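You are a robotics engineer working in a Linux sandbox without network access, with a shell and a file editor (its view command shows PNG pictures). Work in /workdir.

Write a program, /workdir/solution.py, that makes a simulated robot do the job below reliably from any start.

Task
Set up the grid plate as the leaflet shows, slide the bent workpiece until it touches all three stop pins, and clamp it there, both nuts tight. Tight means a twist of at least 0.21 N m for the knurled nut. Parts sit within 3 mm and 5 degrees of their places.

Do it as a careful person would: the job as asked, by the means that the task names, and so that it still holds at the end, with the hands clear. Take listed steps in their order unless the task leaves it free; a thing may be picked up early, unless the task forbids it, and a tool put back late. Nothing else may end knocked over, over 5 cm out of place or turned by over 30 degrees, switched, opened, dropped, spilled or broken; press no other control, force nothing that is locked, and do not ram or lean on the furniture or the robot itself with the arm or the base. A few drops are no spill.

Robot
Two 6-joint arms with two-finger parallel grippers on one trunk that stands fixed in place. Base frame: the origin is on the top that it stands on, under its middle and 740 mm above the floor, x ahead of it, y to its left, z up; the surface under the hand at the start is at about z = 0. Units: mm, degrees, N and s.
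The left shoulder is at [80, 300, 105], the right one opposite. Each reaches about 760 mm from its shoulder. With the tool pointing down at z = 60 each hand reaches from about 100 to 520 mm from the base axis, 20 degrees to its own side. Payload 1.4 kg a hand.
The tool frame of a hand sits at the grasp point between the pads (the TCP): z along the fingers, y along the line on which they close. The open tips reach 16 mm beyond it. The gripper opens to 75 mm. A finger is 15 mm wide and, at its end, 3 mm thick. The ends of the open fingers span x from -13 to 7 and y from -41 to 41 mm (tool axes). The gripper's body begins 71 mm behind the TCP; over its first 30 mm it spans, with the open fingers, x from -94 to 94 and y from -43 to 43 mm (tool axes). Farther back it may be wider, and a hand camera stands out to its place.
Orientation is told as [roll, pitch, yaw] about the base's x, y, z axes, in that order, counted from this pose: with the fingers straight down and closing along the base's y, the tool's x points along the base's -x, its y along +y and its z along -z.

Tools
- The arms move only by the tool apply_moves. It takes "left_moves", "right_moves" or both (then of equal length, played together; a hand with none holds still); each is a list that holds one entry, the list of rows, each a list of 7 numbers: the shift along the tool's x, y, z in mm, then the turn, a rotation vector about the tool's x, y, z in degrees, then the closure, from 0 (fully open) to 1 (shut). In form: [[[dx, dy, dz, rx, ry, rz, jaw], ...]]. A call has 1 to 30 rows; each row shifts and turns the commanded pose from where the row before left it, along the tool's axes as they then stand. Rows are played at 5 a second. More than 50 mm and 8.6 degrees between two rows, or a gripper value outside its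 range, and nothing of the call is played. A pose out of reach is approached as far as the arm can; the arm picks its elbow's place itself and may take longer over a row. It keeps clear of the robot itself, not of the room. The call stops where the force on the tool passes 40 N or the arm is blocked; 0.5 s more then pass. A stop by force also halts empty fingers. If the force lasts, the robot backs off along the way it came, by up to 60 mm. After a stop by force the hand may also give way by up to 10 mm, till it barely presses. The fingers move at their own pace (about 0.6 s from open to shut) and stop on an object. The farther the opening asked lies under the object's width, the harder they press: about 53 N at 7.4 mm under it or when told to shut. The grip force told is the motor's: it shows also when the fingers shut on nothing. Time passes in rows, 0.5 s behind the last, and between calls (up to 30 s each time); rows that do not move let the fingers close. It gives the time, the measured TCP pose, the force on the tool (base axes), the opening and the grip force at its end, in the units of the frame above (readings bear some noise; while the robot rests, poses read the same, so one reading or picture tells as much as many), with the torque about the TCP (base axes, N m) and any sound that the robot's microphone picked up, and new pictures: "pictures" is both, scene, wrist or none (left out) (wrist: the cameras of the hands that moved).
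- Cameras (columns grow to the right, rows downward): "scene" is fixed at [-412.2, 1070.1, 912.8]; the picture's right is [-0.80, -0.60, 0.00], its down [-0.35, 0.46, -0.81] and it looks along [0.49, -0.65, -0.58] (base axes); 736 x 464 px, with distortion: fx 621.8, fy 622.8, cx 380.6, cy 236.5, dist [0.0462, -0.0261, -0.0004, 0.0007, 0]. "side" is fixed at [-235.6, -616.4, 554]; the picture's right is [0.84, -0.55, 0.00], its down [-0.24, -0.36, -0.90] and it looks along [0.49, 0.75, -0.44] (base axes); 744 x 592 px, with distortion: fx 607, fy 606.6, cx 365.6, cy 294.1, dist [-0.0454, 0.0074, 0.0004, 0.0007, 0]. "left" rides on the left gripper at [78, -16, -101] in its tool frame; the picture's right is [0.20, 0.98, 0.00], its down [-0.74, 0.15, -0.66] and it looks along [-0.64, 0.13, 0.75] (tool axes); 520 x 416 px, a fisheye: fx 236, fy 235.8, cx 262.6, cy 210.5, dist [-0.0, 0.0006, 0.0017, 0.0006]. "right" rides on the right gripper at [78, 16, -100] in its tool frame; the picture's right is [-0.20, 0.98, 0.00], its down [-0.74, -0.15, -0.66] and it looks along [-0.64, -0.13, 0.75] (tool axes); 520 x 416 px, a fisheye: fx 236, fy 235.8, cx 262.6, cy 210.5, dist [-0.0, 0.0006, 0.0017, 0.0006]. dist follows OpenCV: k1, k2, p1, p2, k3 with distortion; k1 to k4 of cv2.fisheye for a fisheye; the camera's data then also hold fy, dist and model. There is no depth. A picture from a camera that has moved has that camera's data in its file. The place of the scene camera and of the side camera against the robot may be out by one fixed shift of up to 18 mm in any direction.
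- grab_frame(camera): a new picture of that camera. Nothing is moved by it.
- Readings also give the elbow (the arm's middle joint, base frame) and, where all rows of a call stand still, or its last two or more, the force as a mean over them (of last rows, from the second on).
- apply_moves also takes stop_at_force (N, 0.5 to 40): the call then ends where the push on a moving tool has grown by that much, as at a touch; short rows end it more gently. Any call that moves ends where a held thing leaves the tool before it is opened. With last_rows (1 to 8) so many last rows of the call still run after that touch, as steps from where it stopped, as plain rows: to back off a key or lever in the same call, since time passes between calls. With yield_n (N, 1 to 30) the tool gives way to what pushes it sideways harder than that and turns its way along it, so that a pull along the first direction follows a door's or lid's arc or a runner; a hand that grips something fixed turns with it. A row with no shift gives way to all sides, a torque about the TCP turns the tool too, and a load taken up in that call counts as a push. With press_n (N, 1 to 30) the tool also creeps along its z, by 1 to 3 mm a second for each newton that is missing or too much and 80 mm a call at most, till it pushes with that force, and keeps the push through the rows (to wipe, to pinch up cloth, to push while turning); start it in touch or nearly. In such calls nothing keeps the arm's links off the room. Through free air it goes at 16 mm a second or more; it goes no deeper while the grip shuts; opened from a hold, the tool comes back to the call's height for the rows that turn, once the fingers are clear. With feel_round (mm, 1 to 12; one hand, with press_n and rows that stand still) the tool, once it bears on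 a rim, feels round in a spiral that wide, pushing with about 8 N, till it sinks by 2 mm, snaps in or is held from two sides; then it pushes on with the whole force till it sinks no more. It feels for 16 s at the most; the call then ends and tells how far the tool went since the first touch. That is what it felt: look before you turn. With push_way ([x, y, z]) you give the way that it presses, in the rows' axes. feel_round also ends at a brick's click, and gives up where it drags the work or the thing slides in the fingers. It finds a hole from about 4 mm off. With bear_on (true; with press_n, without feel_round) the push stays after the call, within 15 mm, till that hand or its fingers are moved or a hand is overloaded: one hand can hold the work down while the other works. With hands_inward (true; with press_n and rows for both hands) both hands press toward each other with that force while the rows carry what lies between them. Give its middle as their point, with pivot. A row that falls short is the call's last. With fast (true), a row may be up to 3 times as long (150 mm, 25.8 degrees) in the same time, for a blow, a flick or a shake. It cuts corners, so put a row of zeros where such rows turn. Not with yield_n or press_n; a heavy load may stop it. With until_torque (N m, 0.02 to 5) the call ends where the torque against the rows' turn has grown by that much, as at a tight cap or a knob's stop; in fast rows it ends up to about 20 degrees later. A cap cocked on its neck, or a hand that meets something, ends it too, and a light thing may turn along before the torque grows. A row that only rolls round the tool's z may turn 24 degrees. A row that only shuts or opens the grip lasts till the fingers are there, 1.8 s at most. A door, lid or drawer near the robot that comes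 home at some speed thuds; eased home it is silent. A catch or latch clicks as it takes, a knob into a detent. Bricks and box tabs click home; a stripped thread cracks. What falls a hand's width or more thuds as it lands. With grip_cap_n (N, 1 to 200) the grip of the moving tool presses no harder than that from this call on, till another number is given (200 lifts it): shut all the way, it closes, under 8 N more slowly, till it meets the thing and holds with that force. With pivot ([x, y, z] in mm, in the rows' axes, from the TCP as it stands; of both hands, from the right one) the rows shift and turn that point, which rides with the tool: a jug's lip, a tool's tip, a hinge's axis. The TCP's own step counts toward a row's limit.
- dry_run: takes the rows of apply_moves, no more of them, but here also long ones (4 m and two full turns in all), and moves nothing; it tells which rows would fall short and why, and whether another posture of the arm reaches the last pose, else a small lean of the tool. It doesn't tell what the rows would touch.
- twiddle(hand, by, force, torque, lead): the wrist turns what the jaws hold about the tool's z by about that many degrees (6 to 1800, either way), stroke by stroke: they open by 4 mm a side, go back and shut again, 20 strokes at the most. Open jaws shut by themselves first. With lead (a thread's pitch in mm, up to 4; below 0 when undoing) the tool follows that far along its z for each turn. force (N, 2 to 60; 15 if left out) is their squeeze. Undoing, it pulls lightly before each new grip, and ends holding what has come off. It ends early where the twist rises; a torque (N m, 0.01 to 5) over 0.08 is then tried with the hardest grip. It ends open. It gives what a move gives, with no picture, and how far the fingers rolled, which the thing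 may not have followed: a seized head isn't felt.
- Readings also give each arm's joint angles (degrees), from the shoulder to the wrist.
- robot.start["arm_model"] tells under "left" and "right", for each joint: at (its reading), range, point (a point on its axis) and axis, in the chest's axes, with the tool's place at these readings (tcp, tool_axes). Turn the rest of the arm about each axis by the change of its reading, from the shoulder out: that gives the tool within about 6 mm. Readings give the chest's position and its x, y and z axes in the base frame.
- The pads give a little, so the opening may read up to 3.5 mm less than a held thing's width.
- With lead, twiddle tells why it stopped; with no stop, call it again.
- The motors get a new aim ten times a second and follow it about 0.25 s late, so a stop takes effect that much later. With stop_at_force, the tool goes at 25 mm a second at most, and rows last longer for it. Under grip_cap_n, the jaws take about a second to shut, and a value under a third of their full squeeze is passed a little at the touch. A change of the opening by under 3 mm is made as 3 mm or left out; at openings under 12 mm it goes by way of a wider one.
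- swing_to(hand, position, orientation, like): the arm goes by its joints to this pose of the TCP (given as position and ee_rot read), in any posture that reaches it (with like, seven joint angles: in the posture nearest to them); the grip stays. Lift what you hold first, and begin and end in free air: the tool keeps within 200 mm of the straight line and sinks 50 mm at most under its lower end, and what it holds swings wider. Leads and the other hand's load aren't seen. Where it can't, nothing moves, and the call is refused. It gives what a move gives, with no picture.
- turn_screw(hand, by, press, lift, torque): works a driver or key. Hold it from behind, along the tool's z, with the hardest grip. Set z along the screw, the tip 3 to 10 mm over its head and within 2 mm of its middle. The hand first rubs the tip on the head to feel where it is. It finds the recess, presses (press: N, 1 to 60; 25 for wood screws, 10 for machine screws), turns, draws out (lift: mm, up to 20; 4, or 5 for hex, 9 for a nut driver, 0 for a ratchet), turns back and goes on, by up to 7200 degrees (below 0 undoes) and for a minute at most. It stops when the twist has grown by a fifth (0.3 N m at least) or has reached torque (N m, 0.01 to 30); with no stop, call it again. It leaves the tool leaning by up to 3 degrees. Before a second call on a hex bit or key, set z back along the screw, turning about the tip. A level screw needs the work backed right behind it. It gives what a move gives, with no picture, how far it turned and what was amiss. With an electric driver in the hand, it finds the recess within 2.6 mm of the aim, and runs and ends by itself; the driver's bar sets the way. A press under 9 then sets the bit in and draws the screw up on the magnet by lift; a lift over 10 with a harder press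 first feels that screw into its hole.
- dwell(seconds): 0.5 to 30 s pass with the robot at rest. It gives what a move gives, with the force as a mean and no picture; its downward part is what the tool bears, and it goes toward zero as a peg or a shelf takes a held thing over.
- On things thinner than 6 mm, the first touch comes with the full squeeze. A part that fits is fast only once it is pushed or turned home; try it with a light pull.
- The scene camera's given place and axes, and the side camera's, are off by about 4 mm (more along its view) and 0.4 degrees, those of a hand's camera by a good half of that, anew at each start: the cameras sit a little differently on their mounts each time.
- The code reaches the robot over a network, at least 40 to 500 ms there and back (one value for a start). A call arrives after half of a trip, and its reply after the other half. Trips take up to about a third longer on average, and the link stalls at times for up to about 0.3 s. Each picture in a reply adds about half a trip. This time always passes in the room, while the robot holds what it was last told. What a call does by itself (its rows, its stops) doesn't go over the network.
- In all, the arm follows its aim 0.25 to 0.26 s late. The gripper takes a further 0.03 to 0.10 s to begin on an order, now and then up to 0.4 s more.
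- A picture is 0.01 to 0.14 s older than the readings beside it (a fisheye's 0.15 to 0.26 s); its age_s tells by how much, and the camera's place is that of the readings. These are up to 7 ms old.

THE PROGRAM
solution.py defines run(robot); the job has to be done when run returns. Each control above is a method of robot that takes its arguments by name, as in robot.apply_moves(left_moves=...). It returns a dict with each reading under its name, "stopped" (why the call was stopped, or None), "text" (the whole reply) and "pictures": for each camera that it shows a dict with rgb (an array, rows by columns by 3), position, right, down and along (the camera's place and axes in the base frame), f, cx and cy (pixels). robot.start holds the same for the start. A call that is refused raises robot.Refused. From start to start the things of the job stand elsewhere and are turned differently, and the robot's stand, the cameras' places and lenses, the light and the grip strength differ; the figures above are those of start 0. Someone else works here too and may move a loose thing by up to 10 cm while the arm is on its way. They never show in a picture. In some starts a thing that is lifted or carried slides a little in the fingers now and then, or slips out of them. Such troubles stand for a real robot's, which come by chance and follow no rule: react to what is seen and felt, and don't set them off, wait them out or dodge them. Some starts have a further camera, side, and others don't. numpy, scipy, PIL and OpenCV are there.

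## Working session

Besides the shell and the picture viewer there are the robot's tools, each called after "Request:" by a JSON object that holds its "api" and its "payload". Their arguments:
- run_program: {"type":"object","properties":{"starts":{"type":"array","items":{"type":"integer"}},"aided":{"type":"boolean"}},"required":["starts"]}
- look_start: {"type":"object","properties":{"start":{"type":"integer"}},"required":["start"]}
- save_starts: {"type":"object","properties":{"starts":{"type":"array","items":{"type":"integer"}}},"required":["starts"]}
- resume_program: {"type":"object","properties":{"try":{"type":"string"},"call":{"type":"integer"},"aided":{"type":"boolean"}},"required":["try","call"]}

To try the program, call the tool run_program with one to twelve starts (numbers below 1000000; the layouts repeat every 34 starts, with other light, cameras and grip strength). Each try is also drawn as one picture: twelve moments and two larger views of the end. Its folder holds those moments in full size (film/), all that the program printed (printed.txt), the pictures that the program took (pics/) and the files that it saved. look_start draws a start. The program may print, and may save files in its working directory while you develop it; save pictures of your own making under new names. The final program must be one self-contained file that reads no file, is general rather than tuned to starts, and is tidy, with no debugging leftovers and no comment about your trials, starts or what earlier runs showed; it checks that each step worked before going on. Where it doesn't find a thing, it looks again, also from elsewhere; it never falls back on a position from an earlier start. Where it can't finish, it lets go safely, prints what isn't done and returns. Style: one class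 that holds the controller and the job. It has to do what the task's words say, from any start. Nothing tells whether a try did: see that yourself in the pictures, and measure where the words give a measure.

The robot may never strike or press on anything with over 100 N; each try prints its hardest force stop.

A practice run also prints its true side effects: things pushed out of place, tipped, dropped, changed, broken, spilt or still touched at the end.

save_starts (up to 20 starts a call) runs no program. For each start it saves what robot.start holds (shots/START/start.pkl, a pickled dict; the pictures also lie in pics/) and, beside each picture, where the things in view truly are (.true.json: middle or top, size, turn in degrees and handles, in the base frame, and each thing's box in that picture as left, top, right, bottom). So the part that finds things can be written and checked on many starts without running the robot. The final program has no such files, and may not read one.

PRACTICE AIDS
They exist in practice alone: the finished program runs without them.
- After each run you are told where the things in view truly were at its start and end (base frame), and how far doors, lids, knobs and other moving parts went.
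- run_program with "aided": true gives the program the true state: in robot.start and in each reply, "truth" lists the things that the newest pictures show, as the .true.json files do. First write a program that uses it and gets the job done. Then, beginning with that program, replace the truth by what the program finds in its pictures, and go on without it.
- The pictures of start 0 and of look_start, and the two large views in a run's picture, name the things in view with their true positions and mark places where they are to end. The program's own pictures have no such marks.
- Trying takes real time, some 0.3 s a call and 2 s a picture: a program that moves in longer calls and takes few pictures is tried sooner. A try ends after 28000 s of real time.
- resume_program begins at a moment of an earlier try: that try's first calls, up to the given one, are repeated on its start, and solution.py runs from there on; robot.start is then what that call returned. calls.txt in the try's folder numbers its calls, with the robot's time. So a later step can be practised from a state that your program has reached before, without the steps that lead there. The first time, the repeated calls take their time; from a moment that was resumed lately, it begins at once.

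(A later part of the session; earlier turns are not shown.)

```bash
cd /workdir && cat src/b_vjob.py src/c_arm.py src/d_cal.py src/e_plan.py
```

```text
# The leaflet: each part, the hole that it goes to, and its place from there in the plate's frame.
FIXTURE = [Record(kind=kind, hole=hole, at=pose(position=GRID[hole] + offset)) for kind, holes, offset in (
    (PAD, ("C3", "E3", "D2"), (0, 0, -PEG_LENGTH)), (PIN, ("B3", "C4", "E4"), (0, 0, -PEG_LENGTH)),
    (WORKPIECE, ("D3",), (-2, -13, 15)), (SLEEVE, STUDS, (0, 0, 0)), (STRAP, STUDS, (0, 0, 17)),
    (NUT, STUDS, (0, 0, 27))) for hole in holes]
OFF_THE_PINS, DRAG = np.array([8.0, -9, 0]), 100.0
THREAD_PITCH, THREAD_LENGTH = 1.25, 7.5
# The last joint is a spring: trailing its aim by TIGHT_LAG it twists with about 0.45 N m, by LEAST_LAG with 0.3 N m.
TIGHT_LAG, LEAST_LAG = 3.5, 2.5

class Fixturer:
    """Drives both arms, keeps a model of the bench and does the job."""

    def __init__(self, robot):
        self.robot = robot
        self.arms = [self.new_arm(name) for name in SIDE]
        self.plate, self.busy, self.missed = None, None, {}
        self.parts, self.furniture, self.leaflet, self.rack = [], [], [], []
        self.clear, self.bin, self.known, self.ground = np.zeros((4, *CELLS.shape[:2]), bool)

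    # ---- Arms

    def new_arm(self, name):
        start = self.robot.start
        tool = read_pose(start, name)
        q = joints_for(SIDE[name], tool)
        mount = np.linalg.inv(tool) @ camera_pose(start["pictures"][name])
        return Record(name=name, side=SIDE[name], q=q, aim=q.copy(), slack=0.0, jaw=0.0, force=np.zeros(3),
                      width=start[name + "_width"], given_mount=mount, mount=mount, errors=ERROR_MEAN.copy(),
                      base=np.eye(4), sightings=[], failures=[], barred=[], trail=[], held=None)

    def note(self, arm, tool):
        q = joints_for(arm.side, tool)
        arm.slack = np.clip(arm.slack + (q[0] - arm.q[0]) / JOINT_PLAY, -1, 1)
        arm.q = q

    def take_reply(self, reply):
        self.reply = reply
        for arm in self.arms:
            self.note(arm, read_pose(reply, arm.name))
            arm.width = reply[arm.name + "_width"]
            arm.force = np.array(reply.get(arm.name + "_mean force", reply[arm.name + "_wrist_force"]))
        return reply

    def joints(self, arm):
        return arm.q + joint_errors(arm.errors, arm.q, arm.slack)

    def tool(self, arm, q=None):
        return arm.base @ chain(arm.side, self.joints(arm) if q is None else q)[0] @ pose(position=arm.errors[12] * Z)

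    def solve(self, arm, tool):
        return joints_for(arm.side, np.linalg.inv(arm.base) @ tool @ pose(position=-arm.errors[12] * Z))

    def aims(self, arm, path):
        """Commands that lead each moving joint by its friction and play, and leave the others slack."""
        at, way, slack, out = self.joints(arm), np.zeros(6), arm.slack, [arm.aim]
        for q in path:
            moving = np.abs(q - at) > 0.05
            way, at = np.where(moving, np.sign(q - at), way), np.where(moving, q, at)
            slack = way[0] or slack
            out.append(at + way * FRICTION - joint_errors(arm.errors, at - arm.errors[:6], slack))
        return np.clip(out, JOINT_LOW - 1, JOINT_HIGH + 1), way

    def play(self, paths, free=True, **options):
        """Moves arms along (arm, joint path) pairs of equal length. Tells why they stopped short, if they did."""
        plans = [(arm, *self.aims(arm, path)) for arm, path in paths]
        limits = (135, 24) if options.get("fast") else (45, 8)
        cuts = np.max([row_lengths(steps_between(chain(arm.side, aims)[0]), *limits) for arm, aims, _ in plans], 0)
        clock = np.concatenate([[0]] + [k + np.linspace(0, 1, int(cut) + 2)[1:] for k, cut in enumerate(cuts)])
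        for first in range(0, len(clock) - 1, 30):
            moves = {}
            for arm, aims, _ in plans:
                part = resample(aims, np.arange(len(aims)), clock[first:first + 31])
                moves.update(rows_along(arm, part))
                arm.aim = part[-1]
            reply = self.take_reply(self.robot.apply_moves(pictures="none", **moves, **options))
            if reply["stopped"]:
                for arm, _, _ in plans:
                    arm.aim = arm.q.copy()
                return reply["stopped"]
            if "out of reach" in reply["text"] and any(np.abs(arm.q - arm.aim).max() > 2 for arm, _, _ in plans):
                return "out of reach"
        for arm, _, way in plans if free else ():
            surplus = arm.aim - arm.q - way * FRICTION
            beyond = np.sign(surplus) * np.maximum(np.abs(surplus) - np.where(way, 0.35, FRICTION + 0.1), 0)
            arm.aim = arm.aim - beyond - 0.3 * np.abs(way) * (surplus - beyond)
        return None

    def sweep(self, arm, stations, rows=0):
        """A path by the joints through stations, gentle at both ends."""
        stations = [self.joints(arm), *stations]
        fine = np.vstack([np.linspace(a, b, 24, endpoint=False) for a, b in zip(stations, stations[1:])] + [stations[-1]])
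        clock = np.r_[0, np.cumsum(row_lengths(steps_between(self.tool(arm, fine)), 32, 6.5) + 1e-6)]
        rows = max(rows, int(clock[-1]) + 3)
        speed = np.minimum(np.minimum(np.arange(rows) + 1, np.arange(rows, 0, -1)), 3)
        return resample(fine, clock, np.cumsum(speed) / speed.sum() * clock[-1])

    def line(self, arm, goal, step, start=None):
        """The joint path that takes the tool straight to a pose, in steps of so many mm."""
        start = self.tool(arm) if start is None else start
        change = as_change(np.linalg.inv(start) @ goal)
        rows = int(max(np.linalg.norm(change[:3]) / step, np.linalg.norm(change[3:]) / 4)) + 1
        return self.solve(arm, np.array([start @ nudge(change * (k + 1) / rows) for k in range(rows)]))

    def glide(self, arm, goal, step=8, free=True, **options):
        """Takes the tool straight to a pose, as far as that is in reach."""
        path = self.line(arm, goal, step)
        path = path[np.cumprod(self.reachable(arm, path, -6)) > 0]
        return self.play([(arm, path)], free, **options) if len(path) else "out of reach"

    def settle(self, arm, goal, point=(0, 0, 0), within=0.6, tries=7):
        """Brings a point of the tool to where it lies at a near pose. Each joint that moves adds scatter, so few do."""
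        weight = np.array([1, 1, 0.6, 0.9, 0.9, 0.5])
        for _ in range(tries):
            q = self.joints(arm)
            _, joints, axes = chain(arm.side, q)
            tool, joints = self.tool(arm), place(arm.base, joints)
            at = place(tool, np.asarray(point, float))
            miss = weight * np.r_[place(goal, np.asarray(point, float)) - at, as_change(goal @ np.linalg.inv(tool))[3:]]
            if np.linalg.norm(miss[:2]) < within and np.linalg.norm(miss) < 2 * within:
                return True
            effect = weight[:, None] * np.vstack([np.radians(np.cross(axes, at - joints)).T, axes.T])
            choices = []
            for code in range(1, 64):
                used = effect * (code >> np.arange(6) & 1)
                change = np.linalg.solve(used.T @ used + 0.01 * np.eye(6), used.T @ miss)
                choices.append((np.sum((miss - used @ change) ** 2) + np.sum((JOINT_SCATTER * used) ** 2), code, change))
            if not self.reachable(arm, q + min(choices)[2], -1) or self.play([(arm, [q + min(choices)[2]])]):
                break
        return False

    def set_jaw(self, arm, width, rows):
        """Opens or shuts the fingers over so many rows, the arm at rest; with no rows, during its next move."""
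        jaws = np.linspace(1 - arm.width / 75, 1 - width / 75, rows + 1)[1:].clip(0, 1)
        arm.jaw = float(np.clip(1 - width / 75, 0, 1))
        if rows:
            moves = {arm.name + "_moves": [[[0] * 6 + [jaw] for jaw in jaws.tolist()]]}
            self.take_reply(self.robot.apply_moves(pictures="none", **moves))

    def look(self, arm):
        picture = self.robot.grab_frame(camera=arm.name)["pictures"][arm.name]
        self.note(arm, camera_pose(picture) @ np.linalg.inv(arm.given_mount))
        return Record(arm=arm, rgb=picture["rgb"], q=arm.q, slack=arm.slack, width=arm.width,
                      lens=(picture["f"], picture["fy"], picture["cx"], picture["cy"], *picture["dist"]),
                      others=[(other, other.q) for other in self.arms])

    # ---- Calibration

    def camera(self, arm, q, slack, errors=None):
        errors = arm.errors if errors is None else errors
        tool = base_error(arm.side, errors) @ chain(arm.side, q + joint_errors(errors, q, slack))[0]
        return tool @ nudge([0, 0, errors[12], *errors[9:12]]) @ arm.mount

    def develop(self, view):
        """Adds to a picture its colours, the camera's pose and the mask of what the hand leaves in sight."""
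        arm = view.arm
        logs = np.log(view.rgb * arm.gains + 4, dtype=np.float32)
        soft = np.log(cv2.GaussianBlur(view.rgb * arm.gains, (0, 0), 1.1) + 4)
        view.light, view.hue = logs.mean(2), soft[..., ::2] - soft[..., 1:2]
        view.mat = np.linalg.norm(view.hue - MAT_HUE, axis=-1) < 0.17
        view.grey = (np.linalg.norm(view.hue, axis=-1) < 0.22) & ~view.mat
        view.tints, view.camera = {}, nudge([0, 0, 0, *arm.errors[9:12]]) @ arm.mount
        rows, columns = np.indices(view.mat.shape)
        view.lit = (np.hypot(columns - view.lens[2], rows - view.lens[3]) < 254) & (np.minimum(rows, columns) > 1)
        view.free = view.lit & ~cover(view, hand_pieces(view.width), 3)
        view.camera = self.camera(arm, view.q, view.slack)
        view.mat_light = np.median(view.light[view.mat & view.free]) if (view.mat & view.free).sum() > 500 else np.log(70)
        return view

    def learn_camera(self, arm, views):
        """Finds a camera's colour cast from the hand's grey, and its true place from the open fingers."""
        mean = np.mean([view.rgb for view in views], 0).astype(np.float32)
        grey = mean[370:410, 230:290].mean((0, 1))
        arm.gains = grey.mean() / grey
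        image = cv2.GaussianBlur(np.sqrt(mean * arm.gains), (0, 0), 0.7)
        image = image.mean(2) + 2 * np.abs(image[..., 1] - image[..., 0])
        half, depth = views[0].width / 2, np.arange(2, 32, 2.0)
        edges = [np.c_[6.15 + 0 * depth, half + 3.05 + 0.143 * depth + 0.0015 * depth ** 2, 16 - depth],
                 np.linspace([4.7, half, 16], [-2, half, 16], 5),
                 np.linspace([6.15, half + 1.1, 16], [6.15, half + 2, 16], 3),
                 np.c_[-3.5 - 1.4 * depth, half + 0 * depth, 16 - 1.593 * depth - 0.011 * depth ** 2]]
        points, normals = [], []
        for sign in (1, -1):
            inner = project(views[0], np.array([0, sign * (half + 5), -8]), arm.mount)
            for edge in edges:
                pixels = project(views[0], edge * [1, sign, 1], arm.mount)
                normal = unit(np.gradient(pixels, axis=0)[:, ::-1] * [1, -1])
                points.append(edge * [1, sign, 1])
                normals.append(normal * np.sign((pixels.mean(0) - inner) @ normal.mean(0)))
        points, normals, shift = np.vstack(points), np.vstack(normals), np.zeros(3)
        for reach in (14, 8, 5, 3, 2, 2):
            pixels = project(views[0], points - shift, arm.mount)
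            along = np.arange(-reach - 1, reach + 1.1, 0.5)
            profile = sample(image, pixels[:, None] + normals[:, None] * along[:, None])
            rise = profile[:, 4:] - profile[:, :-4]
            best = np.clip(rise.argmax(1), 1, rise.shape[1] - 2)
            around = np.take_along_axis(rise, best[:, None] + [-1, 0, 1], 1).T
            seen = pixels + normals * (along[best + 2] + 0.5 * peak_offset(*around))[:, None]
            weight = np.clip(around[1] / 1.5, 0, 1) * (around[1] > 0.4)
            shift = least_squares(
                lambda x: np.r_[weight * ((project(views[0], points - x, arm.mount) - seen) * normals).sum(1), 0.05 * x],
                shift, loss="cauchy", f_scale=max(0.4, reach / 4)).x
        arm.mount = shifted(arm.mount, shift)

    def add_sighting(self, view, fix):
        """Calibrates anew with the fit of the plate's holes in one more picture."""
        spread = 0.3 ** 2 * np.linalg.inv(fix.jacobian.T @ fix.jacobian) + np.diag([0.8] * 3 + [0.22] * 3) ** 2
        view.arm.sightings.append(Record(q=view.q, slack=view.slack, pivot=fix.pivot, camera=fix.camera,
                                         weight=np.linalg.cholesky(np.linalg.inv(spread)).T))
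        self.calibrate()
        view.camera = self.camera(view.arm, view.q, view.slack)

    def calibrate(self):
        """Fits both arms' errors and the plate's place to all sightings of the plate."""
        def plate_at(x):
            return pose(turn(Z, x[2]), [x[0], x[1], PLATE_TOP])

        def misses(x):
            out = []
            for arm, errors in zip(self.arms, x[3:].reshape(2, -1)):
                out.append((errors - ERROR_MEAN) / ERROR_SPREAD)
                if arm.sightings:
                    q, slack, pivot, camera, weight = stacks[arm.name]
                    holes = shifted(plate_at(x), -HOLE_DEPTH_SEEN * Z) @ pivot
                    seen = self.camera(arm, q, slack, errors) @ np.linalg.inv(camera) @ pivot
                    out.append(np.einsum("nij,nj->ni", weight, as_change(np.linalg.inv(holes) @ seen)).ravel())
            return np.concatenate(out)

        stacks = {arm.name: [np.array([getattr(s, key) for s in arm.sightings])
                             for key in ("q", "slack", "pivot", "camera", "weight")] for arm in self.arms}
        guess = np.concatenate([self.plate[:2, 3], [heading(self.plate[:3, 0])], *[arm.errors for arm in self.arms]])
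        fit = least_squares(misses, guess, loss="soft_l1", f_scale=2.5, ftol=1e-4)
        self.plate = plate_at(fit.x)
        for arm, errors in zip(self.arms, fit.x[3:].reshape(2, -1)):
            arm.errors, arm.base = errors, base_error(arm.side, errors)

    def sight_plate(self, view):
        """Uses a picture for the calibration if it shows enough of the plate. Gives the holes' fit."""
        arm = view.arm
        view.camera = self.camera(arm, view.q, view.slack)
        expected = None if self.plate is None else np.linalg.inv(self.plate) @ view.camera
        if arm.sightings:
            if sample(view.free.astype(np.float32), project(view, HOLES, expected)).sum() < 7:
                return None
            fix = find_holes(view, expected, 0.004)
        else:
            fix = lock_lattice(view)
            if fix is None:
                return None
            names = name_holes(view, fix)
            if expected is not None:
                names = [entry for entry in names if np.trace(entry[1][:3, :3].T @ expected[:3, :3]) > 2.7]
            if len(names) < 2 or names[0][0] < max(12, names[1][0] + 6):
                return None
            fix = track_holes(view, names[0][1], HOLES, (4, 3))
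        if fix is None or len(fix.holes) < 7 or fix.miss > 0.7:
            return None
        if self.plate is None:
            self.plate = view.camera @ np.linalg.inv(fix.camera)
        self.add_sighting(view, fix)
        return fix

    # ---- Planning

    def obstacles(self, ignore=None):
        """Everything that an arm has to keep clear of, but for the bench top, the plate and the robot itself."""
        shapes = list(self.furniture)
        if self.plate is not None:
            shapes += [solid(self.plate @ pose(position=GRID[name]), (0, 0, STUD_HEIGHT), 4) for name in STUDS]
        for part in self.parts:
            if part is not ignore and part.grip is None:
                shapes += part_solids(part)
        return shapes

    def clearance(self, arm, q, balls, shapes):
        """For each row of joint angles, the gap to the bench top or the plate, that to some solids, and that to the robot."""
        tool, (links, thick) = self.tool(arm, q), link_balls(arm.side, q)
        points, radii = place(tool, balls[:, :3]), balls[:, 3]
        below = np.minimum((points[..., 2] - radii).min(1), (links[..., 2] - thick).min(1))
        beside = np.full(len(q), np.inf)
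        body = np.min([(gap(link, points) - radii).min(1) for link in arm_solids(arm.side, q)[:3]], 0)
        centre = place(tool, np.array([[0, 0, -70.0]]))
        span = np.linalg.norm(balls[:, :3] - [0, 0, -70], axis=1).max() + 60
        plate = [] if self.plate is None else [self.plate_solid()]
        for least, group in ((below, plate), (beside, shapes), (body, BODY[arm.side])):
            for shape in group:
                near = gap(shape, centre)[:, 0] < span
                np.minimum(least, (gap(shape, links) - thick).min(1), out=least)
                if near.any():
                    least[near] = np.minimum(least[near], (gap(shape, points[near]) - radii).min(1))
        return np.array([below, beside, body])

    def permitted(self, arm, q):
        """Which rows of joint angles the robot's guard lets an arm reach, one after the other, coming from above."""
        other = self.arms[arm is self.arms[0]]
        if other.held or not self.park(other):
            return np.ones(len(q), bool)
        high = raised_over(q[0])
        lead = np.vstack([np.linspace(self.joints(arm), high, 7)[1:], np.linspace(high, q[0], 7)[1:-1]])
        try:
            text = self.robot.dry_run(**rows_along(arm, self.aims(arm, np.vstack([lead, q]))[0]))["text"]
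        except self.robot.Refused:
            return np.ones(len(q), bool)
        short = [int(row) for rows in re.findall(r"short: row ([\d, ]+)", text) for row in rows.split(",")]
        return ~np.isin(len(lead) + 1 + np.arange(len(q)), short)

    def balls(self, arm):
        """The hand with what it holds, or with the room that its fingers need for their next move."""
        if arm.held:
            return np.vstack([hand_balls(arm.width, arm.width), load_balls(arm.held)])
        return hand_balls(*sorted([arm.width, 75 * (1 - arm.jaw)], reverse=True))

    def plate_solid(self):
        return solid(shifted(self.plate, -PLATE_TOP * Z), (*PLATE_HALF, PLATE_TOP))

    def reachable(self, arm, q, spare=2.0):
        read = q - arm.errors[:6]
        with np.errstate(invalid="ignore"):
            return ((read > JOINT_LOW + spare) & (read < JOINT_HIGH - spare)).all(-1) & (q[..., 2] > min(spare, 0) - 62)

    def route(self, arm, goal):
        """Stations of a free way by the joints to a goal, or None. A way with less room is taken if there is no other."""
        start, balls, shapes = self.joints(arm), self.balls(arm), self.obstacles()
        known = {}

        def rooms(q):
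            below, beside, body = self.clearance(arm, q, balls, shapes)
            return np.array([np.minimum(below, beside), body])

        def free(a, b, care):
            key = a.tobytes() + b.tobytes()
            if key not in known:
                q = np.linspace(a, b, int(np.abs((b - a) * [2, 2, 2, 1.4, 1, 0.6]).max() / 4) + 2)
                known[key] = np.array([np.abs((q - end) * [5, 5, 5, 4, 3, 1]).max(1) for end in (start, goal)]), *rooms(q)
            away, room, body = known[key]
            near_ends = (ends[:, :, None] + 0.15 * care ** 2 * away * [[[1]], [[0.3]]]).min(1)
            return (np.all(room > np.minimum(care * TRAVEL_GAP, near_ends[0] - 1.5))
                    and np.all(body > np.minimum(min(care, 1) * BODY_CLEAR, near_ends[1] - 4 / care)))

        def ways_up(q):
            lifts = [q + [0, -lean, -bend, 0, 0, 0] for lean, bend in ((4, 3), (10, 3), (5, 14), (22, 0), (15, 25))]
            lifts += list(self.solve(arm, shifted(self.tool(arm, q), np.outer((50, 120), Z))))
            lifts += [raised_over(q), np.array([q[0], -12, 14, -30, 0, q[5]])]
            return [lift for lift in lifts if self.reachable(arm, lift, 0)]

        ends, ups, downs = rooms(np.array([start, goal])), ways_up(start), ways_up(goal)
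        options = [[]] + [[q] for q in ups + downs] + [[a, b] for a in ups for b in downs]
        options.sort(key=lambda via: effort(np.diff([start, *via, goal], axis=0)).sum())
        options += [[a, ups[-1], downs[-1], b] for a in ups for b in downs]
        for care in (1.8, 1, 0.55, 0.3)[not arm.held:]:
            for via in options:
                stations = [start, *via, goal]
                if all(free(a, b, care) for a, b in zip(stations, stations[1:])):
                    return stations[1:]
        return None

    def travel(self, arm, goal):
        """Takes an arm to joint angles through free air, with the other one parked. Tells whether it got there."""
        if not self.reachable(arm, goal, -6) or not self.park(self.arms[arm is self.arms[0]]):
            return False
        self.busy = arm
        return self.go(arm, goal)

    def go(self, arm, goal):
        """Takes an arm along a route. Out of a dead end it first goes back the way it came."""
        stations = self.route(arm, goal)
        while stations is None and arm.trail and self.route(arm, mirrored(arm.side, PARK)) is None:
            self.play([(arm, self.sweep(arm, [arm.trail.pop()]))])
            stations = self.route(arm, goal)
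        if stations is None:
            return False
        arm.trail = [*arm.trail, self.joints(arm), *stations[:-1]][-12:]
        if self.play([(arm, self.sweep(arm, stations))]):
            return False
        return row_lengths(steps_between(np.array([self.tool(arm), self.tool(arm, goal)])), 14, 4)[0] < 1

    def park(self, arm):
        goal = mirrored(arm.side, PARK)
        return np.abs(arm.q + arm.errors[:6] - goal).max() < 5 or self.go(arm, goal)

    def view_poses(self, arm, target, distance, rate):
        """Free poses from which a hand's camera sees a point, best first. rate(lines of sight, joints) is their cost."""
        turns = np.array(np.meshgrid(np.arange(-180, 180, 15), np.arange(-60, 36, 12), np.arange(-45, 46, 15))).reshape(3, -1)
        rotations = turn(Z, turns[0]) @ turn(Y, turns[1]) @ turn(X, turns[2]) @ DOWN
        spot = place(arm.mount, distance * unit(np.array([0, -0.42, 1])))
        tools = pose(rotations, target - rotations @ spot)
        q = self.solve(arm, tools)
        good = self.reachable(arm, q, 4)
        q, eyes = q[good], (tools[good] @ arm.mount)[:, :3, 3]
        order = np.argsort(rate(unit(target - eyes), q) + 0.1 * effort(q - self.joints(arm)))
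        balls, shapes = hand_balls(75, 0), self.obstacles()
        for batch in np.split(order, range(24, len(order), 24)):
            roomy = (self.clearance(arm, q[batch], balls, shapes).T > [10, 10, 28]).all(1)
            sight = np.linspace(eyes[batch], target - 45 * unit(target - eyes[batch]), 12, axis=1)
            screens = shapes + BODY[arm.side] + arm_solids(arm.side, q[batch])[:3]
            yield from q[batch[roomy & (np.min([gap(shape, sight).min(1) for shape in screens], 0) > 10)]]

    def look_at(self, arm, target, distances, rate):
        """A picture of a point from a fitting pose, or None."""
        for distance in distances:
            for _, q in zip(range(4), self.view_poses(arm, target, distance, rate)):
                if self.travel(arm, q):
                    return self.develop(self.look(arm))
        return None

    def look_from(self, slant, point, distances, earlier=()):
        """A picture of a point at about a slant from above, from another side than earlier ones. None if no arm gets there."""
        def rate(sight, q):
            same = [np.maximum(sight @ unit(point - view.camera[:3, 3]) - 0.7, 0) for view in earlier]
            return ((np.degrees(np.arccos(-sight[:, 2])) - slant) / 16) ** 2 + np.abs(q[:, 4]) / 40 + 20 * sum(same)

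        def remoteness(arm):
            return abs(np.hypot(point[0] - 60, point[1] - 300 * arm.side) - 280) - 40 * (arm is self.busy)

        for arm in sorted(self.arms, key=remoteness):
            self.set_jaw(arm, 75, 0)
            view = self.look_at(arm, point, distances, rate)
            if view is not None:
                return view
        return None
```

```bash
cd /workdir && cat src/f_find.py src/f_grasp.py; cat dev_log.py | head -120; cat lg.sh
```

```text
    # ---- Finding things

    def bare(self, view, but=None):
        """A picture without the robot, the leaflet and the parts that are known."""
        shapes = MAST + self.leaflet
        for arm, q in view.others:
            shapes += arm_solids(arm.side, q + arm.errors[:6])[:3 if arm is view.arm else None]
        pieces = [piece for part in self.parts if part is not but for piece in part_pieces(part)]
        pieces += [place(self.plate, GRID[name] + lathe((3, 0), (3, STUD_HEIGHT))) for name in STUDS]
        out = masked(view, shade_of(view, shapes) | cover(view, pieces, 3))
        darker = cv2.morphologyEx(cv2.GaussianBlur(view.light, (0, 0), 1), cv2.MORPH_BLACKHAT, np.ones((61, 61)))
        on_plate = cover(view, [place(self.plate, box((*-PLATE_HALF, -PLATE_TOP), (*PLATE_HALF, 0)))])
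        out.tints = {"black": tint(view, "black") * np.where(on_plate, ramp(darker, 0.5, 0.9), 1)}
        return out

    def supports(self, but=None):
        """The solids on which a part could come to rest."""
        return self.rack + [self.plate_solid()] + [
            part_solids(part)[0] for part in self.parts if part is not but and part.home and part.kind in (PAD, WORKPIECE)]

    def trials(self, kind, view, point, leaning):
        """Poses in which a picture would show a part at a point, each with a handicap for being unlikely."""
        turns = [(stance[:3, :3], 0.01 * k + 0.005 * cost * bool(k)) for k, (stance, cost) in enumerate(kind.stances)]
        if leaning:
            axes, tilts = ([Y], (25, 45, 65, 115, 135)) if kind.closing is None else ([X, -X, Y, -Y], (18,))
            turns += [(turn(axis, tilt), 0.06) for axis in axes for tilt in tilts]
        floors = {0.0} | {round(shape.at[2, 3] + shape.half[2]) for shape in self.supports() if gap(shape, point[None])[0] < 45}
        out = []
        for rotation, handicap in turns:
            even = kind.closing is None and abs(rotation[2, 2]) > 0.99
            for turned in turn(Z, np.arange(0, 360, 360 if even else 15)) @ rotation:
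                lowest = (kind.corners @ turned[2]).min()
                out += [(turned, floor - lowest, handicap) for floor in floors]
        if kind in (PAD, PIN) and PLATE_TOP in floors:
            out.append((np.eye(3), PLATE_TOP - PEG_LENGTH, -0.02))
        return [(pose(turned, cast(view, point - view.camera[:3, 3], z + turned[2] @ kind.middle) - turned @ kind.middle), handicap)
                for turned, z, handicap in out]

    def stands(self, part):
        """Whether a part could be at a pose: on free ground, not inside anything, and borne by something."""
        corners, centre, supports = place(part.at, part.kind.corners), middle(part), self.supports()
        lowest = corners[:, 2].min()
        if (centre[:2] < MAP_LOW).any() or (centre[:2] > MAP_HIGH).any() or not on_map(self.ground.view(np.uint8), centre[None])[0]:
            return False
        if abs(lowest - PLATE_TOP + PEG_LENGTH) < 1 and part.kind in (PAD, PIN):
            return np.linalg.norm(place(self.plate, HOLES) - centre * (X + Y) - PLATE_TOP * Z, axis=1).min() < 8
        under = np.array([[*centre[:2], lowest - 1]])
        bearers = [shape for shape in supports if not (part.kind.colour == "black" and shape in self.rack)]
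        return (min(gap(shape, corners[corners[:, 2] > lowest + 4]).min() for shape in supports) > -4
                and (lowest < 2 or min(gap(shape, under)[0] for shape in bearers) < 0))

    def explain(self, views, kinds, point, leaning=False):
        """The kinds and poses that explain what the pictures show at a point, as parts with a score, best first."""
        def worth(view):
            sight = point - view.camera[:3, 3]
            around = project(view, point + dots((-0.4, 0, 0.4), (-0.4, 0, 0.4)) * kinds[0].size)
            return sample(view.free.astype(np.float32), around).mean() ** 2 * np.maximum(-sight[2], 0) / np.linalg.norm(sight) ** 2.5

        views = sorted(views, key=worth, reverse=True)[:4]
        views = [view for view in views if worth(view) >= 0.3 * worth(views[0])]
        out = []
        for kind in kinds:
            poses, handicaps = zip(*self.trials(kind, views[0], point, leaning))
            out += [new_part(kind, at, score - handicap) for score, at, handicap in zip(*match(views, kind, point, poses), handicaps)]
        return filter(self.stands, sorted(out, key=lambda guess: -guess.score))

    def spots(self, views, colours, cells):
        """For each colour, the points at which the pictures agree on a patch of it, the clearest first."""
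        out = {colour: [] for colour in colours}
        ground = on_map(self.ground.view(np.uint8), cells) > 0
        plate, rack = (on_map(footprint(shapes, 6).view(np.uint8), cells) > 0 for shapes in ([self.plate_solid()], self.rack))
        allowed = {"black": ~rack, "steel": ~grown(plate | rack, 12)}
        for level in LEVELS:
            points = cells + level * Z
            mean = overhead(views, points, colours + ["mat"])
            for colour in colours:
                size = 9.0 if colour == "steel" else 1.3
                shown = mean[colour] * ramp(mean["mat"], 0.6, 0.35) * ground * allowed.get(colour, 1)
                peak = cv2.GaussianBlur(shown, (0, 0), size) - cv2.GaussianBlur(shown, (0, 0), 4 * size)
                found = (peak > 0.17 + 0.25 * plate * (colour == "black")) & (peak == cv2.dilate(peak, disc(6 * size)))
                out[colour] += zip(peak[found], points[found])
        return {colour: [point for _, point in sorted(found, key=lambda entry: -entry[0])] for colour, found in out.items()}

    def recognise(self, views, kinds, cells=CELLS, but=None):
        """Parts that the pictures show and that are not known yet, of some kinds and their like in colour, best first."""
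        views, found = [self.bare(view, but) for view in views], []
        for colour, points in self.spots(views, list(dict.fromkeys(kind.colour for kind in kinds)), cells).items():
            like, left = [kind for kind in KINDS if kind.colour == colour], views
            for point in points[:20]:
                if not any(sample(view.free * tint(view, colour), project(view, point[None]))[0] > 0.2 for view in left):
                    continue
                guess = next(self.explain(left, like, point), None)
                if colour != "black" and (guess is None or guess.score < 0.45):
                    guess = next(self.explain(left, like, point, True), None)
                if guess and guess.score > 0.15:
                    found.append(guess)
                    left = [masked(view, cover(view, part_pieces(guess), 3)) for view in left]
        return sorted(found, key=lambda guess: -guess.score)

    def map_bench(self, views):
        """Finds where the bench is clear, the leaflet, the rack, the bin, and the ground on which parts can be."""
        low, high = (overhead(views, CELLS + level * Z, ("mat", "white", "black", "brass")) for level in LEVELS)
        self.clear = np.minimum(low["mat"], high["mat"]) > SOME_MAT
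        known = footprint(FEET + [self.plate_solid()], 8)
        self.leaflet = find_leaflet((low["mat"] > SOME_MAT) | known, low["white"]) or self.leaflet
        self.rack = find_rack(ramp(high["black"], 0.55, 0.95) * ~known) or self.rack
        self.bin = grown(opened(low["brass"] > 0.5, 32), 24) & ~self.clear
        self.known = footprint(FEET + [self.plate_solid()] + self.rack + self.leaflet, 12)
        large = [island for island, _, length in islands(opened(~self.clear & ~self.known, 8)) if length > 260]
        self.ground = ~grown(np.any(large + [self.bin], 0), 12) & ~footprint(FEET + self.leaflet, 6)

    def map_around(self, views, point):
        """Clears the map round a point where near pictures show bare bench."""
        cells = cells_near(point, 130)
        seen = np.all([overhead(views, cells + level * Z, ["mat"])["mat"] > SOME_MAT for level in LEVELS], 0)
        columns, rows = ((cells[seen, :2] - MAP_LOW) / CELL).round().astype(int).T
        self.clear[rows, columns] = True
        self.map_clutter()

    def map_clutter(self, height=CLUTTER_HEIGHT):
        """Takes all that is neither clear nor known for an obstacle."""
        self.known |= footprint([shape for part in self.parts for shape in part_solids(part)], 14)
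        rest = opened(~self.clear & ~self.known, 4)
        self.furniture = self.leaflet + self.rack + [patch(rest, height), patch(self.bin, BIN_HEIGHT)]

    # ---- Choosing grasps

    def sunk(self, kind, at):
        """How far a part at a pose has to rise to come out of a hole or off a stud."""
        local = np.linalg.inv(self.plate) @ at
        name = min(GRID, key=lambda name: np.linalg.norm((GRID[name] - local[:3, 3])[:2]))
        if np.linalg.norm((GRID[name] - local[:3, 3])[:2]) > 5 or local[2, 2] < 0.9:
            return 0.0
        return max(0.0, (STUD_HEIGHT if name in STUDS and kind.bores else 0) - local[2, 3])

    def stop(self, kind, at, cost=0.0, name=None, skews=(0,)):
        """A place where a part can be taken or left. It may be taken askew by some angles, as the fingers square it."""
        rise = LIFT + self.sunk(kind, at) if kind is not WORKPIECE else 32 + 28 * (at[2, 3] > PLATE_TOP)
        about = place(at, kind.anchor)
        poses = pose(position=about) @ pose(turn(Z, skews)) @ pose(position=-about) @ at
        return Record(at=at, cost=cost, name=name, rise=rise, poses=(poses[:, None] @ kind.spins).reshape(-1, 4, 4),
                      skew_costs=np.repeat((np.array(skews) / 14) ** 2, len(kind.spins)))

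    def relays(self, part):
        """Places to leave a part so as to take it anew: spare holes, and free spots on the bench."""
        kind, stops = part.kind, []
        shapes = self.obstacles(part)
        if kind in (PAD, PIN):
            for name in ("A1", "A3", "A5", "D5", "G1", "G3", "G5"):
                at = self.plate @ pose(position=GRID[name] - PEG_LENGTH * Z)
                if min(gap(shape, place(at, 20 * Z[None]))[0] for shape in shapes) > 18:
                    stops.append(self.stop(kind, at, 2.5, name))
        spots = np.array([[x, y, 12.0] for x in range(60, 521, 20) for y in range(-700, 701, 20)])
        room = np.min([gap(shape, spots) for shape in shapes + [self.plate_solid()]], 0)
        room = room - np.linalg.norm(kind.corners - kind.middle, axis=1).max()
        roomy = (room > 20) & (np.min([gap(foot, spots) for foot in FEET], 0) > 100)
        spots, room = spots[roomy], room[roomy]
        wishes = [middle(part), self.plate[:3, 3], (200, 0, 0), (380, 0, 0)]
        wishes += [(x, y * side, 0) for x, y in ((260, 130), (330, 300), (230, 480)) for side in (1, -1)]
        chosen = {np.argmin(np.linalg.norm(spots - wish, axis=1) - 3 * np.minimum(room, 60)) for wish in wishes if len(spots)}
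        for k in sorted(chosen):
            for stance, cost in kind.stances:
                even = kind.closing is None and abs(stance[2, 2]) > 0.9
                for yaw in range(0, 360, 360 if even else 30):
                    at = pose(turn(Z, yaw)) @ stance
                    at = shifted(at, (spots[k] - place(at, kind.middle)) * [1, 1, 0])
                    stops.append(self.stop(kind, at, cost + 2 * ramp(room[k], 50, 20)))
        return stops

    def rate_reach(self, arm, stop, tools):
        """The cost of tool poses at a stop, as far as the arm's reach, the bench and earlier failures go."""
        cost = np.full(tools.shape[:-2], np.inf, np.float32)
        likely = (tools[..., 2, 2] < -0.42) & (np.abs(tools[..., 2, 1]) < 0.45)
        likely[likely] = (tools[likely][:, 2] @ HAND_EXTREMES).min(1) > 0.5
        tools = tools[likely]
        q = self.solve(arm, tools)
        read = q - arm.errors[:6]
        spare = np.minimum(np.minimum(read - JOINT_LOW, JOINT_HIGH - read).min(1), q[:, 2] + 62)
        lean = np.degrees(np.arcsin(np.abs(tools[:, 2, :2])))
        rated = (2 * ramp(spare, 14, 3) + (lean[:, 0] / 40) ** 2 + lean[:, 1] / 8 + np.abs(q[:, 4]) / 90
                 + np.abs(q[:, 5]) / 200 + ramp(q[:, 2], 0, -60))
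        for distance, alignment in likeness(tools, arm.failures, stop):
            rated += 4 * ramp(distance, 36, 18) * ramp(alignment, 2.4, 2.9)
        for distance, alignment in likeness(tools, arm.barred, stop):
            rated[(distance < 8) & (alignment > 2.95)] = np.inf
        cost[likely] = np.where(spare > 3, rated, np.inf)
        return cost

    def rate_room(self, arm, hand, stop, tools, shapes):
        """The further cost of tool poses for how near the hand comes to things there and on its ways in and out."""
        q = self.solve(arm, passages(stop, tools))
        good = self.reachable(arm, q).all(0)
        cost = np.full(len(tools), np.inf)
        if good.any():
            below, beside, body = self.clearance(arm, q[:, good].reshape(-1, 6), hand, shapes).reshape(3, len(q), -1).min(1)
            tight = 1.5 * ramp(below, 3, 0.5) + 6 * ramp(beside, 14, 1.5) ** 2 + 6 * ramp(body, BODY_CLEAR, BODY_HIT) ** 2
            cost[good] = np.where((below > 0.5) & (beside > 1.5) & (body > BODY_HIT), tight, np.inf)
        return cost

    def barred(self, arm, hand, stop, tool):
        """Whether the robot's guard would keep an arm from a pose near its body. Such poses are remembered."""
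        q = self.solve(arm, passages(stop, tool))
        if self.clearance(arm, q, hand, [])[2].min() > BODY_CLEAR or self.permitted(arm, q).all():
            return False
        arm.barred.append(tool)
        return True

    def plan(self, part, goal, holder=None, relay=True):
        """The next step on the cheapest chain of carries to a goal: the arm, the stop and the tool's pose there.
        That is a grasp, or, for a part in a hand, where to leave it. None if there is no such chain."""
        kind = part.kind
        grasps, grasp_costs = kind.grasps, kind.grasp_costs + 4
        if holder:
            grasps, grasp_costs = np.concatenate([grasps, [np.linalg.inv(part.grip)]]), np.r_[grasp_costs, np.inf]
        loose = kind is STRAP and part.at[2, 3] < 15 or kind in (PIN, SLEEVE) and abs(part.at[2, 2]) < 0.7
        stops = [goal] + ([] if holder else [self.stop(kind, part.at, np.inf, skews=(0, 15, -15, 30, -30) if loose else (0,))])
        shapes, checked, costs, refusals = self.obstacles(part), {}, [], 0

        def rough_costs(arm, stop, grasps):
            return self.rate_reach(arm, stop, stop.poses[:, None] @ grasps) + stop.skew_costs[:, None]

        def best_spin(stop, arm, grasp):
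            tools, cost = stop.poses @ grasp, rough_costs(arm, stop, grasp[None])[:, 0]
            left = np.isfinite(cost)
            cost[left] += self.rate_room(arm, kind.hand, stop, tools[left], shapes)
            return cost.min(), tools[cost.argmin()]

        for enough in (13 if holder is None else 6, 40) if relay else [40]:
            stops += self.relays(part) if costs else []
            costs += [[rough_costs(arm, stop, grasps).min(0) for arm in self.arms] for stop in stops[len(costs):]]
            table = np.array(costs)
            if kind is NUT:
                table[0][:, np.abs(grasps[:, 2, 2]) < 0.998] = np.inf
            while refusals < 50 and len(checked) < 5000:
                for key, (cost, _) in checked.items():
                    table[key] = cost
                total, steps = cheapest_chain(table, np.array([stop.cost for stop in stops]), grasp_costs,
                                              holder and self.arms.index(holder))
                if total > enough:
                    break
                doubtful = [key for key in steps if key not in checked]
                if not doubtful:
                    doubtful = [key for key in steps if self.barred(self.arms[key[1]], kind.hand, stops[key[0]], checked[key][1])]
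                    refusals += len(doubtful)
                if not doubtful:
                    stop, arm, _ = steps[0]
                    return Record(arm=self.arms[arm], stop=stops[stop], tool=checked[steps[0]][1], width=None, cost=total)
                for stop, arm, grasp in doubtful:
                    checked[stop, arm, grasp] = best_spin(stops[stop], self.arms[arm], grasps[grasp])
        return None

    def plan_pinch(self, part):
        """A step that takes a part anyhow, with the width that it has that way, if it allows no proper grasp. Or None."""
        stop, shapes, steps = self.stop(part.kind, part.at), self.obstacles(part), []
        corners, slopes = place(part.at, part.kind.corners), np.abs(PINCHES[:, 2, 1])
        widths = 2 * np.abs((corners - middle(part)) @ PINCHES[:, :, 1].T).max(0)
        tools = pose(PINCHES, middle(part)) @ pose(position=(-1, 0, -13))
        lowest = (tools[:, 2] @ HAND_EXTREMES).min(1) - slopes * (widths / 2 + 12)
        tools = shifted(tools, np.outer(np.maximum(1.5 - lowest, 0), Z))
        bites = corners[:, 2].max() - tools[:, 2] @ [1, 0, 16, 1] - slopes * widths / 2
        for width in range(14, 60, 5):
            fitting, hand = (np.abs(widths - width - 2.5) <= 2.5) & (bites > 1.5), hand_balls(width + JAW_ROOM, width)
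            for arm in self.arms:
                costs = self.rate_reach(arm, stop, tools[fitting]) + 8 / bites[fitting] + width / 30
                left = np.isfinite(costs)
                costs[left] += self.rate_room(arm, hand, stop, tools[fitting][left], shapes)
                steps += [Record(arm=arm, stop=stop, tool=tool, width=width, cost=cost, hand=hand)
                          for tool, cost in zip(tools[fitting], costs) if np.isfinite(cost)]
        steps.sort(key=lambda step: step.cost)
        return next((step for step in steps[:120] if not self.barred(step.arm, step.hand, stop, step.tool)), None)

# ---- dev logging
import pickle,time
np.set_printoptions(suppress=True,linewidth=200,precision=1)
LOG=open('log.txt','w'); F=None; VIEWS=[]
def log(*a): print(f"{getattr(F,'reply',{}).get('t',0):.0f}s #{CALLS[0]}",*a,file=LOG,flush=True)
CALLS=[0]; CAP=[2300]
class Spy:
    def __init__(s,r): s.r=r; s.start=r.start; s.Refused=r.Refused
    def __getattr__(s,n):
        def call(**k):
            if getattr(F,'reply',{}).get('t',0)>CAP[0]: raise TimeoutError('time cap')
            CALLS[0]+=1; out=getattr(s.r,n)(**k)
            if out.get('stopped') or n not in('apply_moves','grab_frame','dry_run') or 'sound' in out['text'] or n!='dry_run' and 'short' in out['text']: log(n,'|',' '.join(l for l in out['text'].splitlines() if not l.startswith(('left_','right_','chest','t:')))[:600])
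            return out
        return call
def wrap(name,after):
    old=getattr(Fixturer,name)
    def new(self,*a,**k):
        t=time.process_time(); r=old(self,*a,**k); after(self,r,time.process_time()-t,*a,**k); return r
    setattr(Fixturer,name,new)
def _look(f,v,dt,arm):
    v.n=len(VIEWS); v.t=getattr(f,'reply',{}).get('t',0)
    VIEWS.append(dict(hand=arm.name,rgb=cv2.imencode('.png',v.rgb)[1],q=v.q,slack=v.slack,width=v.width,lens=v.lens,others=[q for _,q in v.others],fits=[],errors=arm.errors,plate=f.plate,t=v.t))
wrap('look',_look)
_fo=fit_outline
def fit_outline(views,kind,at,frame,spread,reaches):
    r=_fo(views,kind,at,frame,spread,reaches); v=views[0]
    if hasattr(v,'n'):
        VIEWS[v.n]['fits'].append((kind.name,at,r.at,r.quality,v.camera)); reaches[0]==7 or log(f'  fit v{v.n} {kind.name} q={r.quality:.2f}',r.change,'at',place(r.at,kind.middle))
    return r
wrap('plan',lambda f,r,dt,part,goal,holder=None,relay=True: log('plan',part.kind.name,'held' if holder else '',r and f"{r.arm.name} cost {r.cost:.1f} stop {r.stop.name} {r.stop.at[:3,3]} axis {r.stop.at[:3,2]} toolz {r.tool[:3,2]} q {f.solve(r.arm,r.tool).round()} skew {np.degrees(np.arcsin(min(1,abs(r.tool[:3,1]@r.stop.at[:3,2 if part.kind.closing is None else 1 if part.kind is STRAP else 0])))):.0f}",'barred',[len(a.barred) for a in f.arms],f'{dt:.1f}cpu'))
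wrap('grasp',lambda f,r,dt,part,step: log('grasp',r,'w',step.arm.width,part.grip is not None and part.grip[:3,3]))
wrap('plate_in',lambda f,r,dt,v: log('  plate_in',r is not f.plate and as_change(np.linalg.inv(f.plate)@r)))
def _glide(f,r,dt,arm,goal,*a,**k):
    if PECK and a[:1]==(3,) and len(PECK[-1])%2: PECK[-1].append(f.tool(arm))
    if arm.held or r: log('  glide',r or '',f.tool(arm)[:3,3]-goal[:3,3],'F',arm.force,'w',arm.width)
wrap('glide',_glide)
wrap('settle',lambda f,r,dt,arm,goal,*a,**k: (PECK and PECK[-1].append(f.tool(arm)),log('  settle',r,f.tool(arm)[:3,3]-goal[:3,3])))
wrap('go',lambda f,r,dt,arm,goal: r or log('GO FAILED',arm.name,goal,f.joints(arm)))
def desc(g): return f"{g.kind.name} {g.score:.2f} {middle(g)} t{np.degrees(np.arccos(np.clip(g.at[2,2],-1,1))):.0f} y{heading(g.at[:3,0]):.0f}"
wrap('identify',lambda f,r,dt,views,part: log(' identify',[v.n for v in views],' | '.join(map(desc,r)),f'{dt:.1f}cpu'))
wrap('recognise',lambda f,r,dt,views,*a: log(' recognise',[v.n for v in views],' | '.join(map(desc,r)),f'{dt:.1f}cpu'))
wrap('inspect',lambda f,r,dt,part: r or log('INSPECT FAILED',desc(part)))
wrap('put',lambda f,r,dt,part,step: log('put' if r else 'PUT FAILED',step.stop.name,'grip',part.grip[:3,3]))
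wrap('plan_pinch',lambda f,r,dt,part: log('PINCH',part.kind.name,r and f"{r.arm.name} cost {r.cost:.1f} w {r.width} toolz {r.tool[:3,2]} y {r.tool[:3,1]} q {f.solve(r.arm,r.tool).round()}",f'{dt:.1f}cpu'))
wrap('set_aside',lambda f,r,dt,arm: log('ASIDE',f.tool(arm)[:3,3]))
PECK=[]
_seat=Fixturer.seat
def seat(f,arm,part,tool,depth):
    PECK.append([]); r=_seat(f,arm,part,tool,depth); P=np.array(PECK.pop()); ax=turn(Z,heading(tool[:3,3]-(tool@arm.mount)[:3,3]))
    tip=lambda t:(place(t,part.grip[:3,3])-place(tool,part.grip[:3,3]))@ax
    log('SEAT' if r else 'SEAT FAILED',part.kind.name,len(P)//2,f'lean {np.degrees(np.arccos(-tool[2,2])):.0f}',' '.join(f'({tip(a)[0]:.1f},{tip(a)[1]:.1f}>{tip(b)[2]-depth:.1f})' for a,b in zip(P[0::2],P[1::2]))); return r
Fixturer.seat=seat
wrap('drag',lambda f,r,dt,p: log('DRAG',f.tool(f.busy)[:3,2:].T,p.at[:3,3]))
wrap('dropped',lambda f,r,dt,arm: r and log('DROPPED',f.tool(arm)[:3,3]))
wrap('offset',lambda f,r,dt,part,at,v: log('  offset',v.n,r))
wrap('sits',lambda f,r,dt,part,at: log('sits' if r else 'SITS FAILED',part.kind.name))
wrap('gaps',lambda f,r,dt,part: log('gaps',r.round(2).tolist()))
wrap('free_turn',lambda f,r,dt,arm,nut,ask: log('free_turn',arm.name,r[:1],len(r)))
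wrap('twist_tight',lambda f,r,dt,arm,at,h,last: log('twist_tight',r,f'h {h:.1f}','T',f.reply[arm.name+'_wrist_torque']))
wrap('tighten',lambda f,r,dt,nut: log('tighten' if r else 'TIGHTEN FAILED'))
wrap('install',lambda f,r,dt,e: log('=== installed',e.kind.name,e.hole))
wrap('get_bearings',lambda f,r,dt: log('plate',f.plate[:3,3],heading(f.plate[:3,0]),[len(a.sightings) for a in f.arms],len(f.leaflet),len(f.rack),f'{dt:.0f}cpu'))
def dump(f):
    pickle.dump(f.robot.start,open('start.pkl','wb')); pickle.dump(VIEWS,open('views.pkl','wb'))
    pickle.dump(dict(plate=f.plate,arms=[(a.errors,a.mount,getattr(a,'gains',None)) for a in f.arms]),open('cal.pkl','wb'))
#!/bin/bash
# lg.sh RUN from_s to_s [exclude]   (only the best fit of each view is shown)
awk -v a="$2" -v b="$3" '{t=$1+0} t>=a&&t<=b' runs/$1/log.txt | grep -v "${4:-plate_in\|  glide  \|settle\|held None}" | sed 's/  */ /g; s/\[ /[/g; s/ \]/]/g; s/[0-9.]*cpu//; s/ barred \[0, 0\]//' | awk '$3=="fit"{q=substr($6,3)+0; if(v!=$4&&l!=""){print l; l=""} if(l==""||q>bq){bq=q;l=$0}; v=$4; next} {if(l!="")print l; l=""; print} END{if(l!="")print l}' | cut -c1-${W:-170}
```

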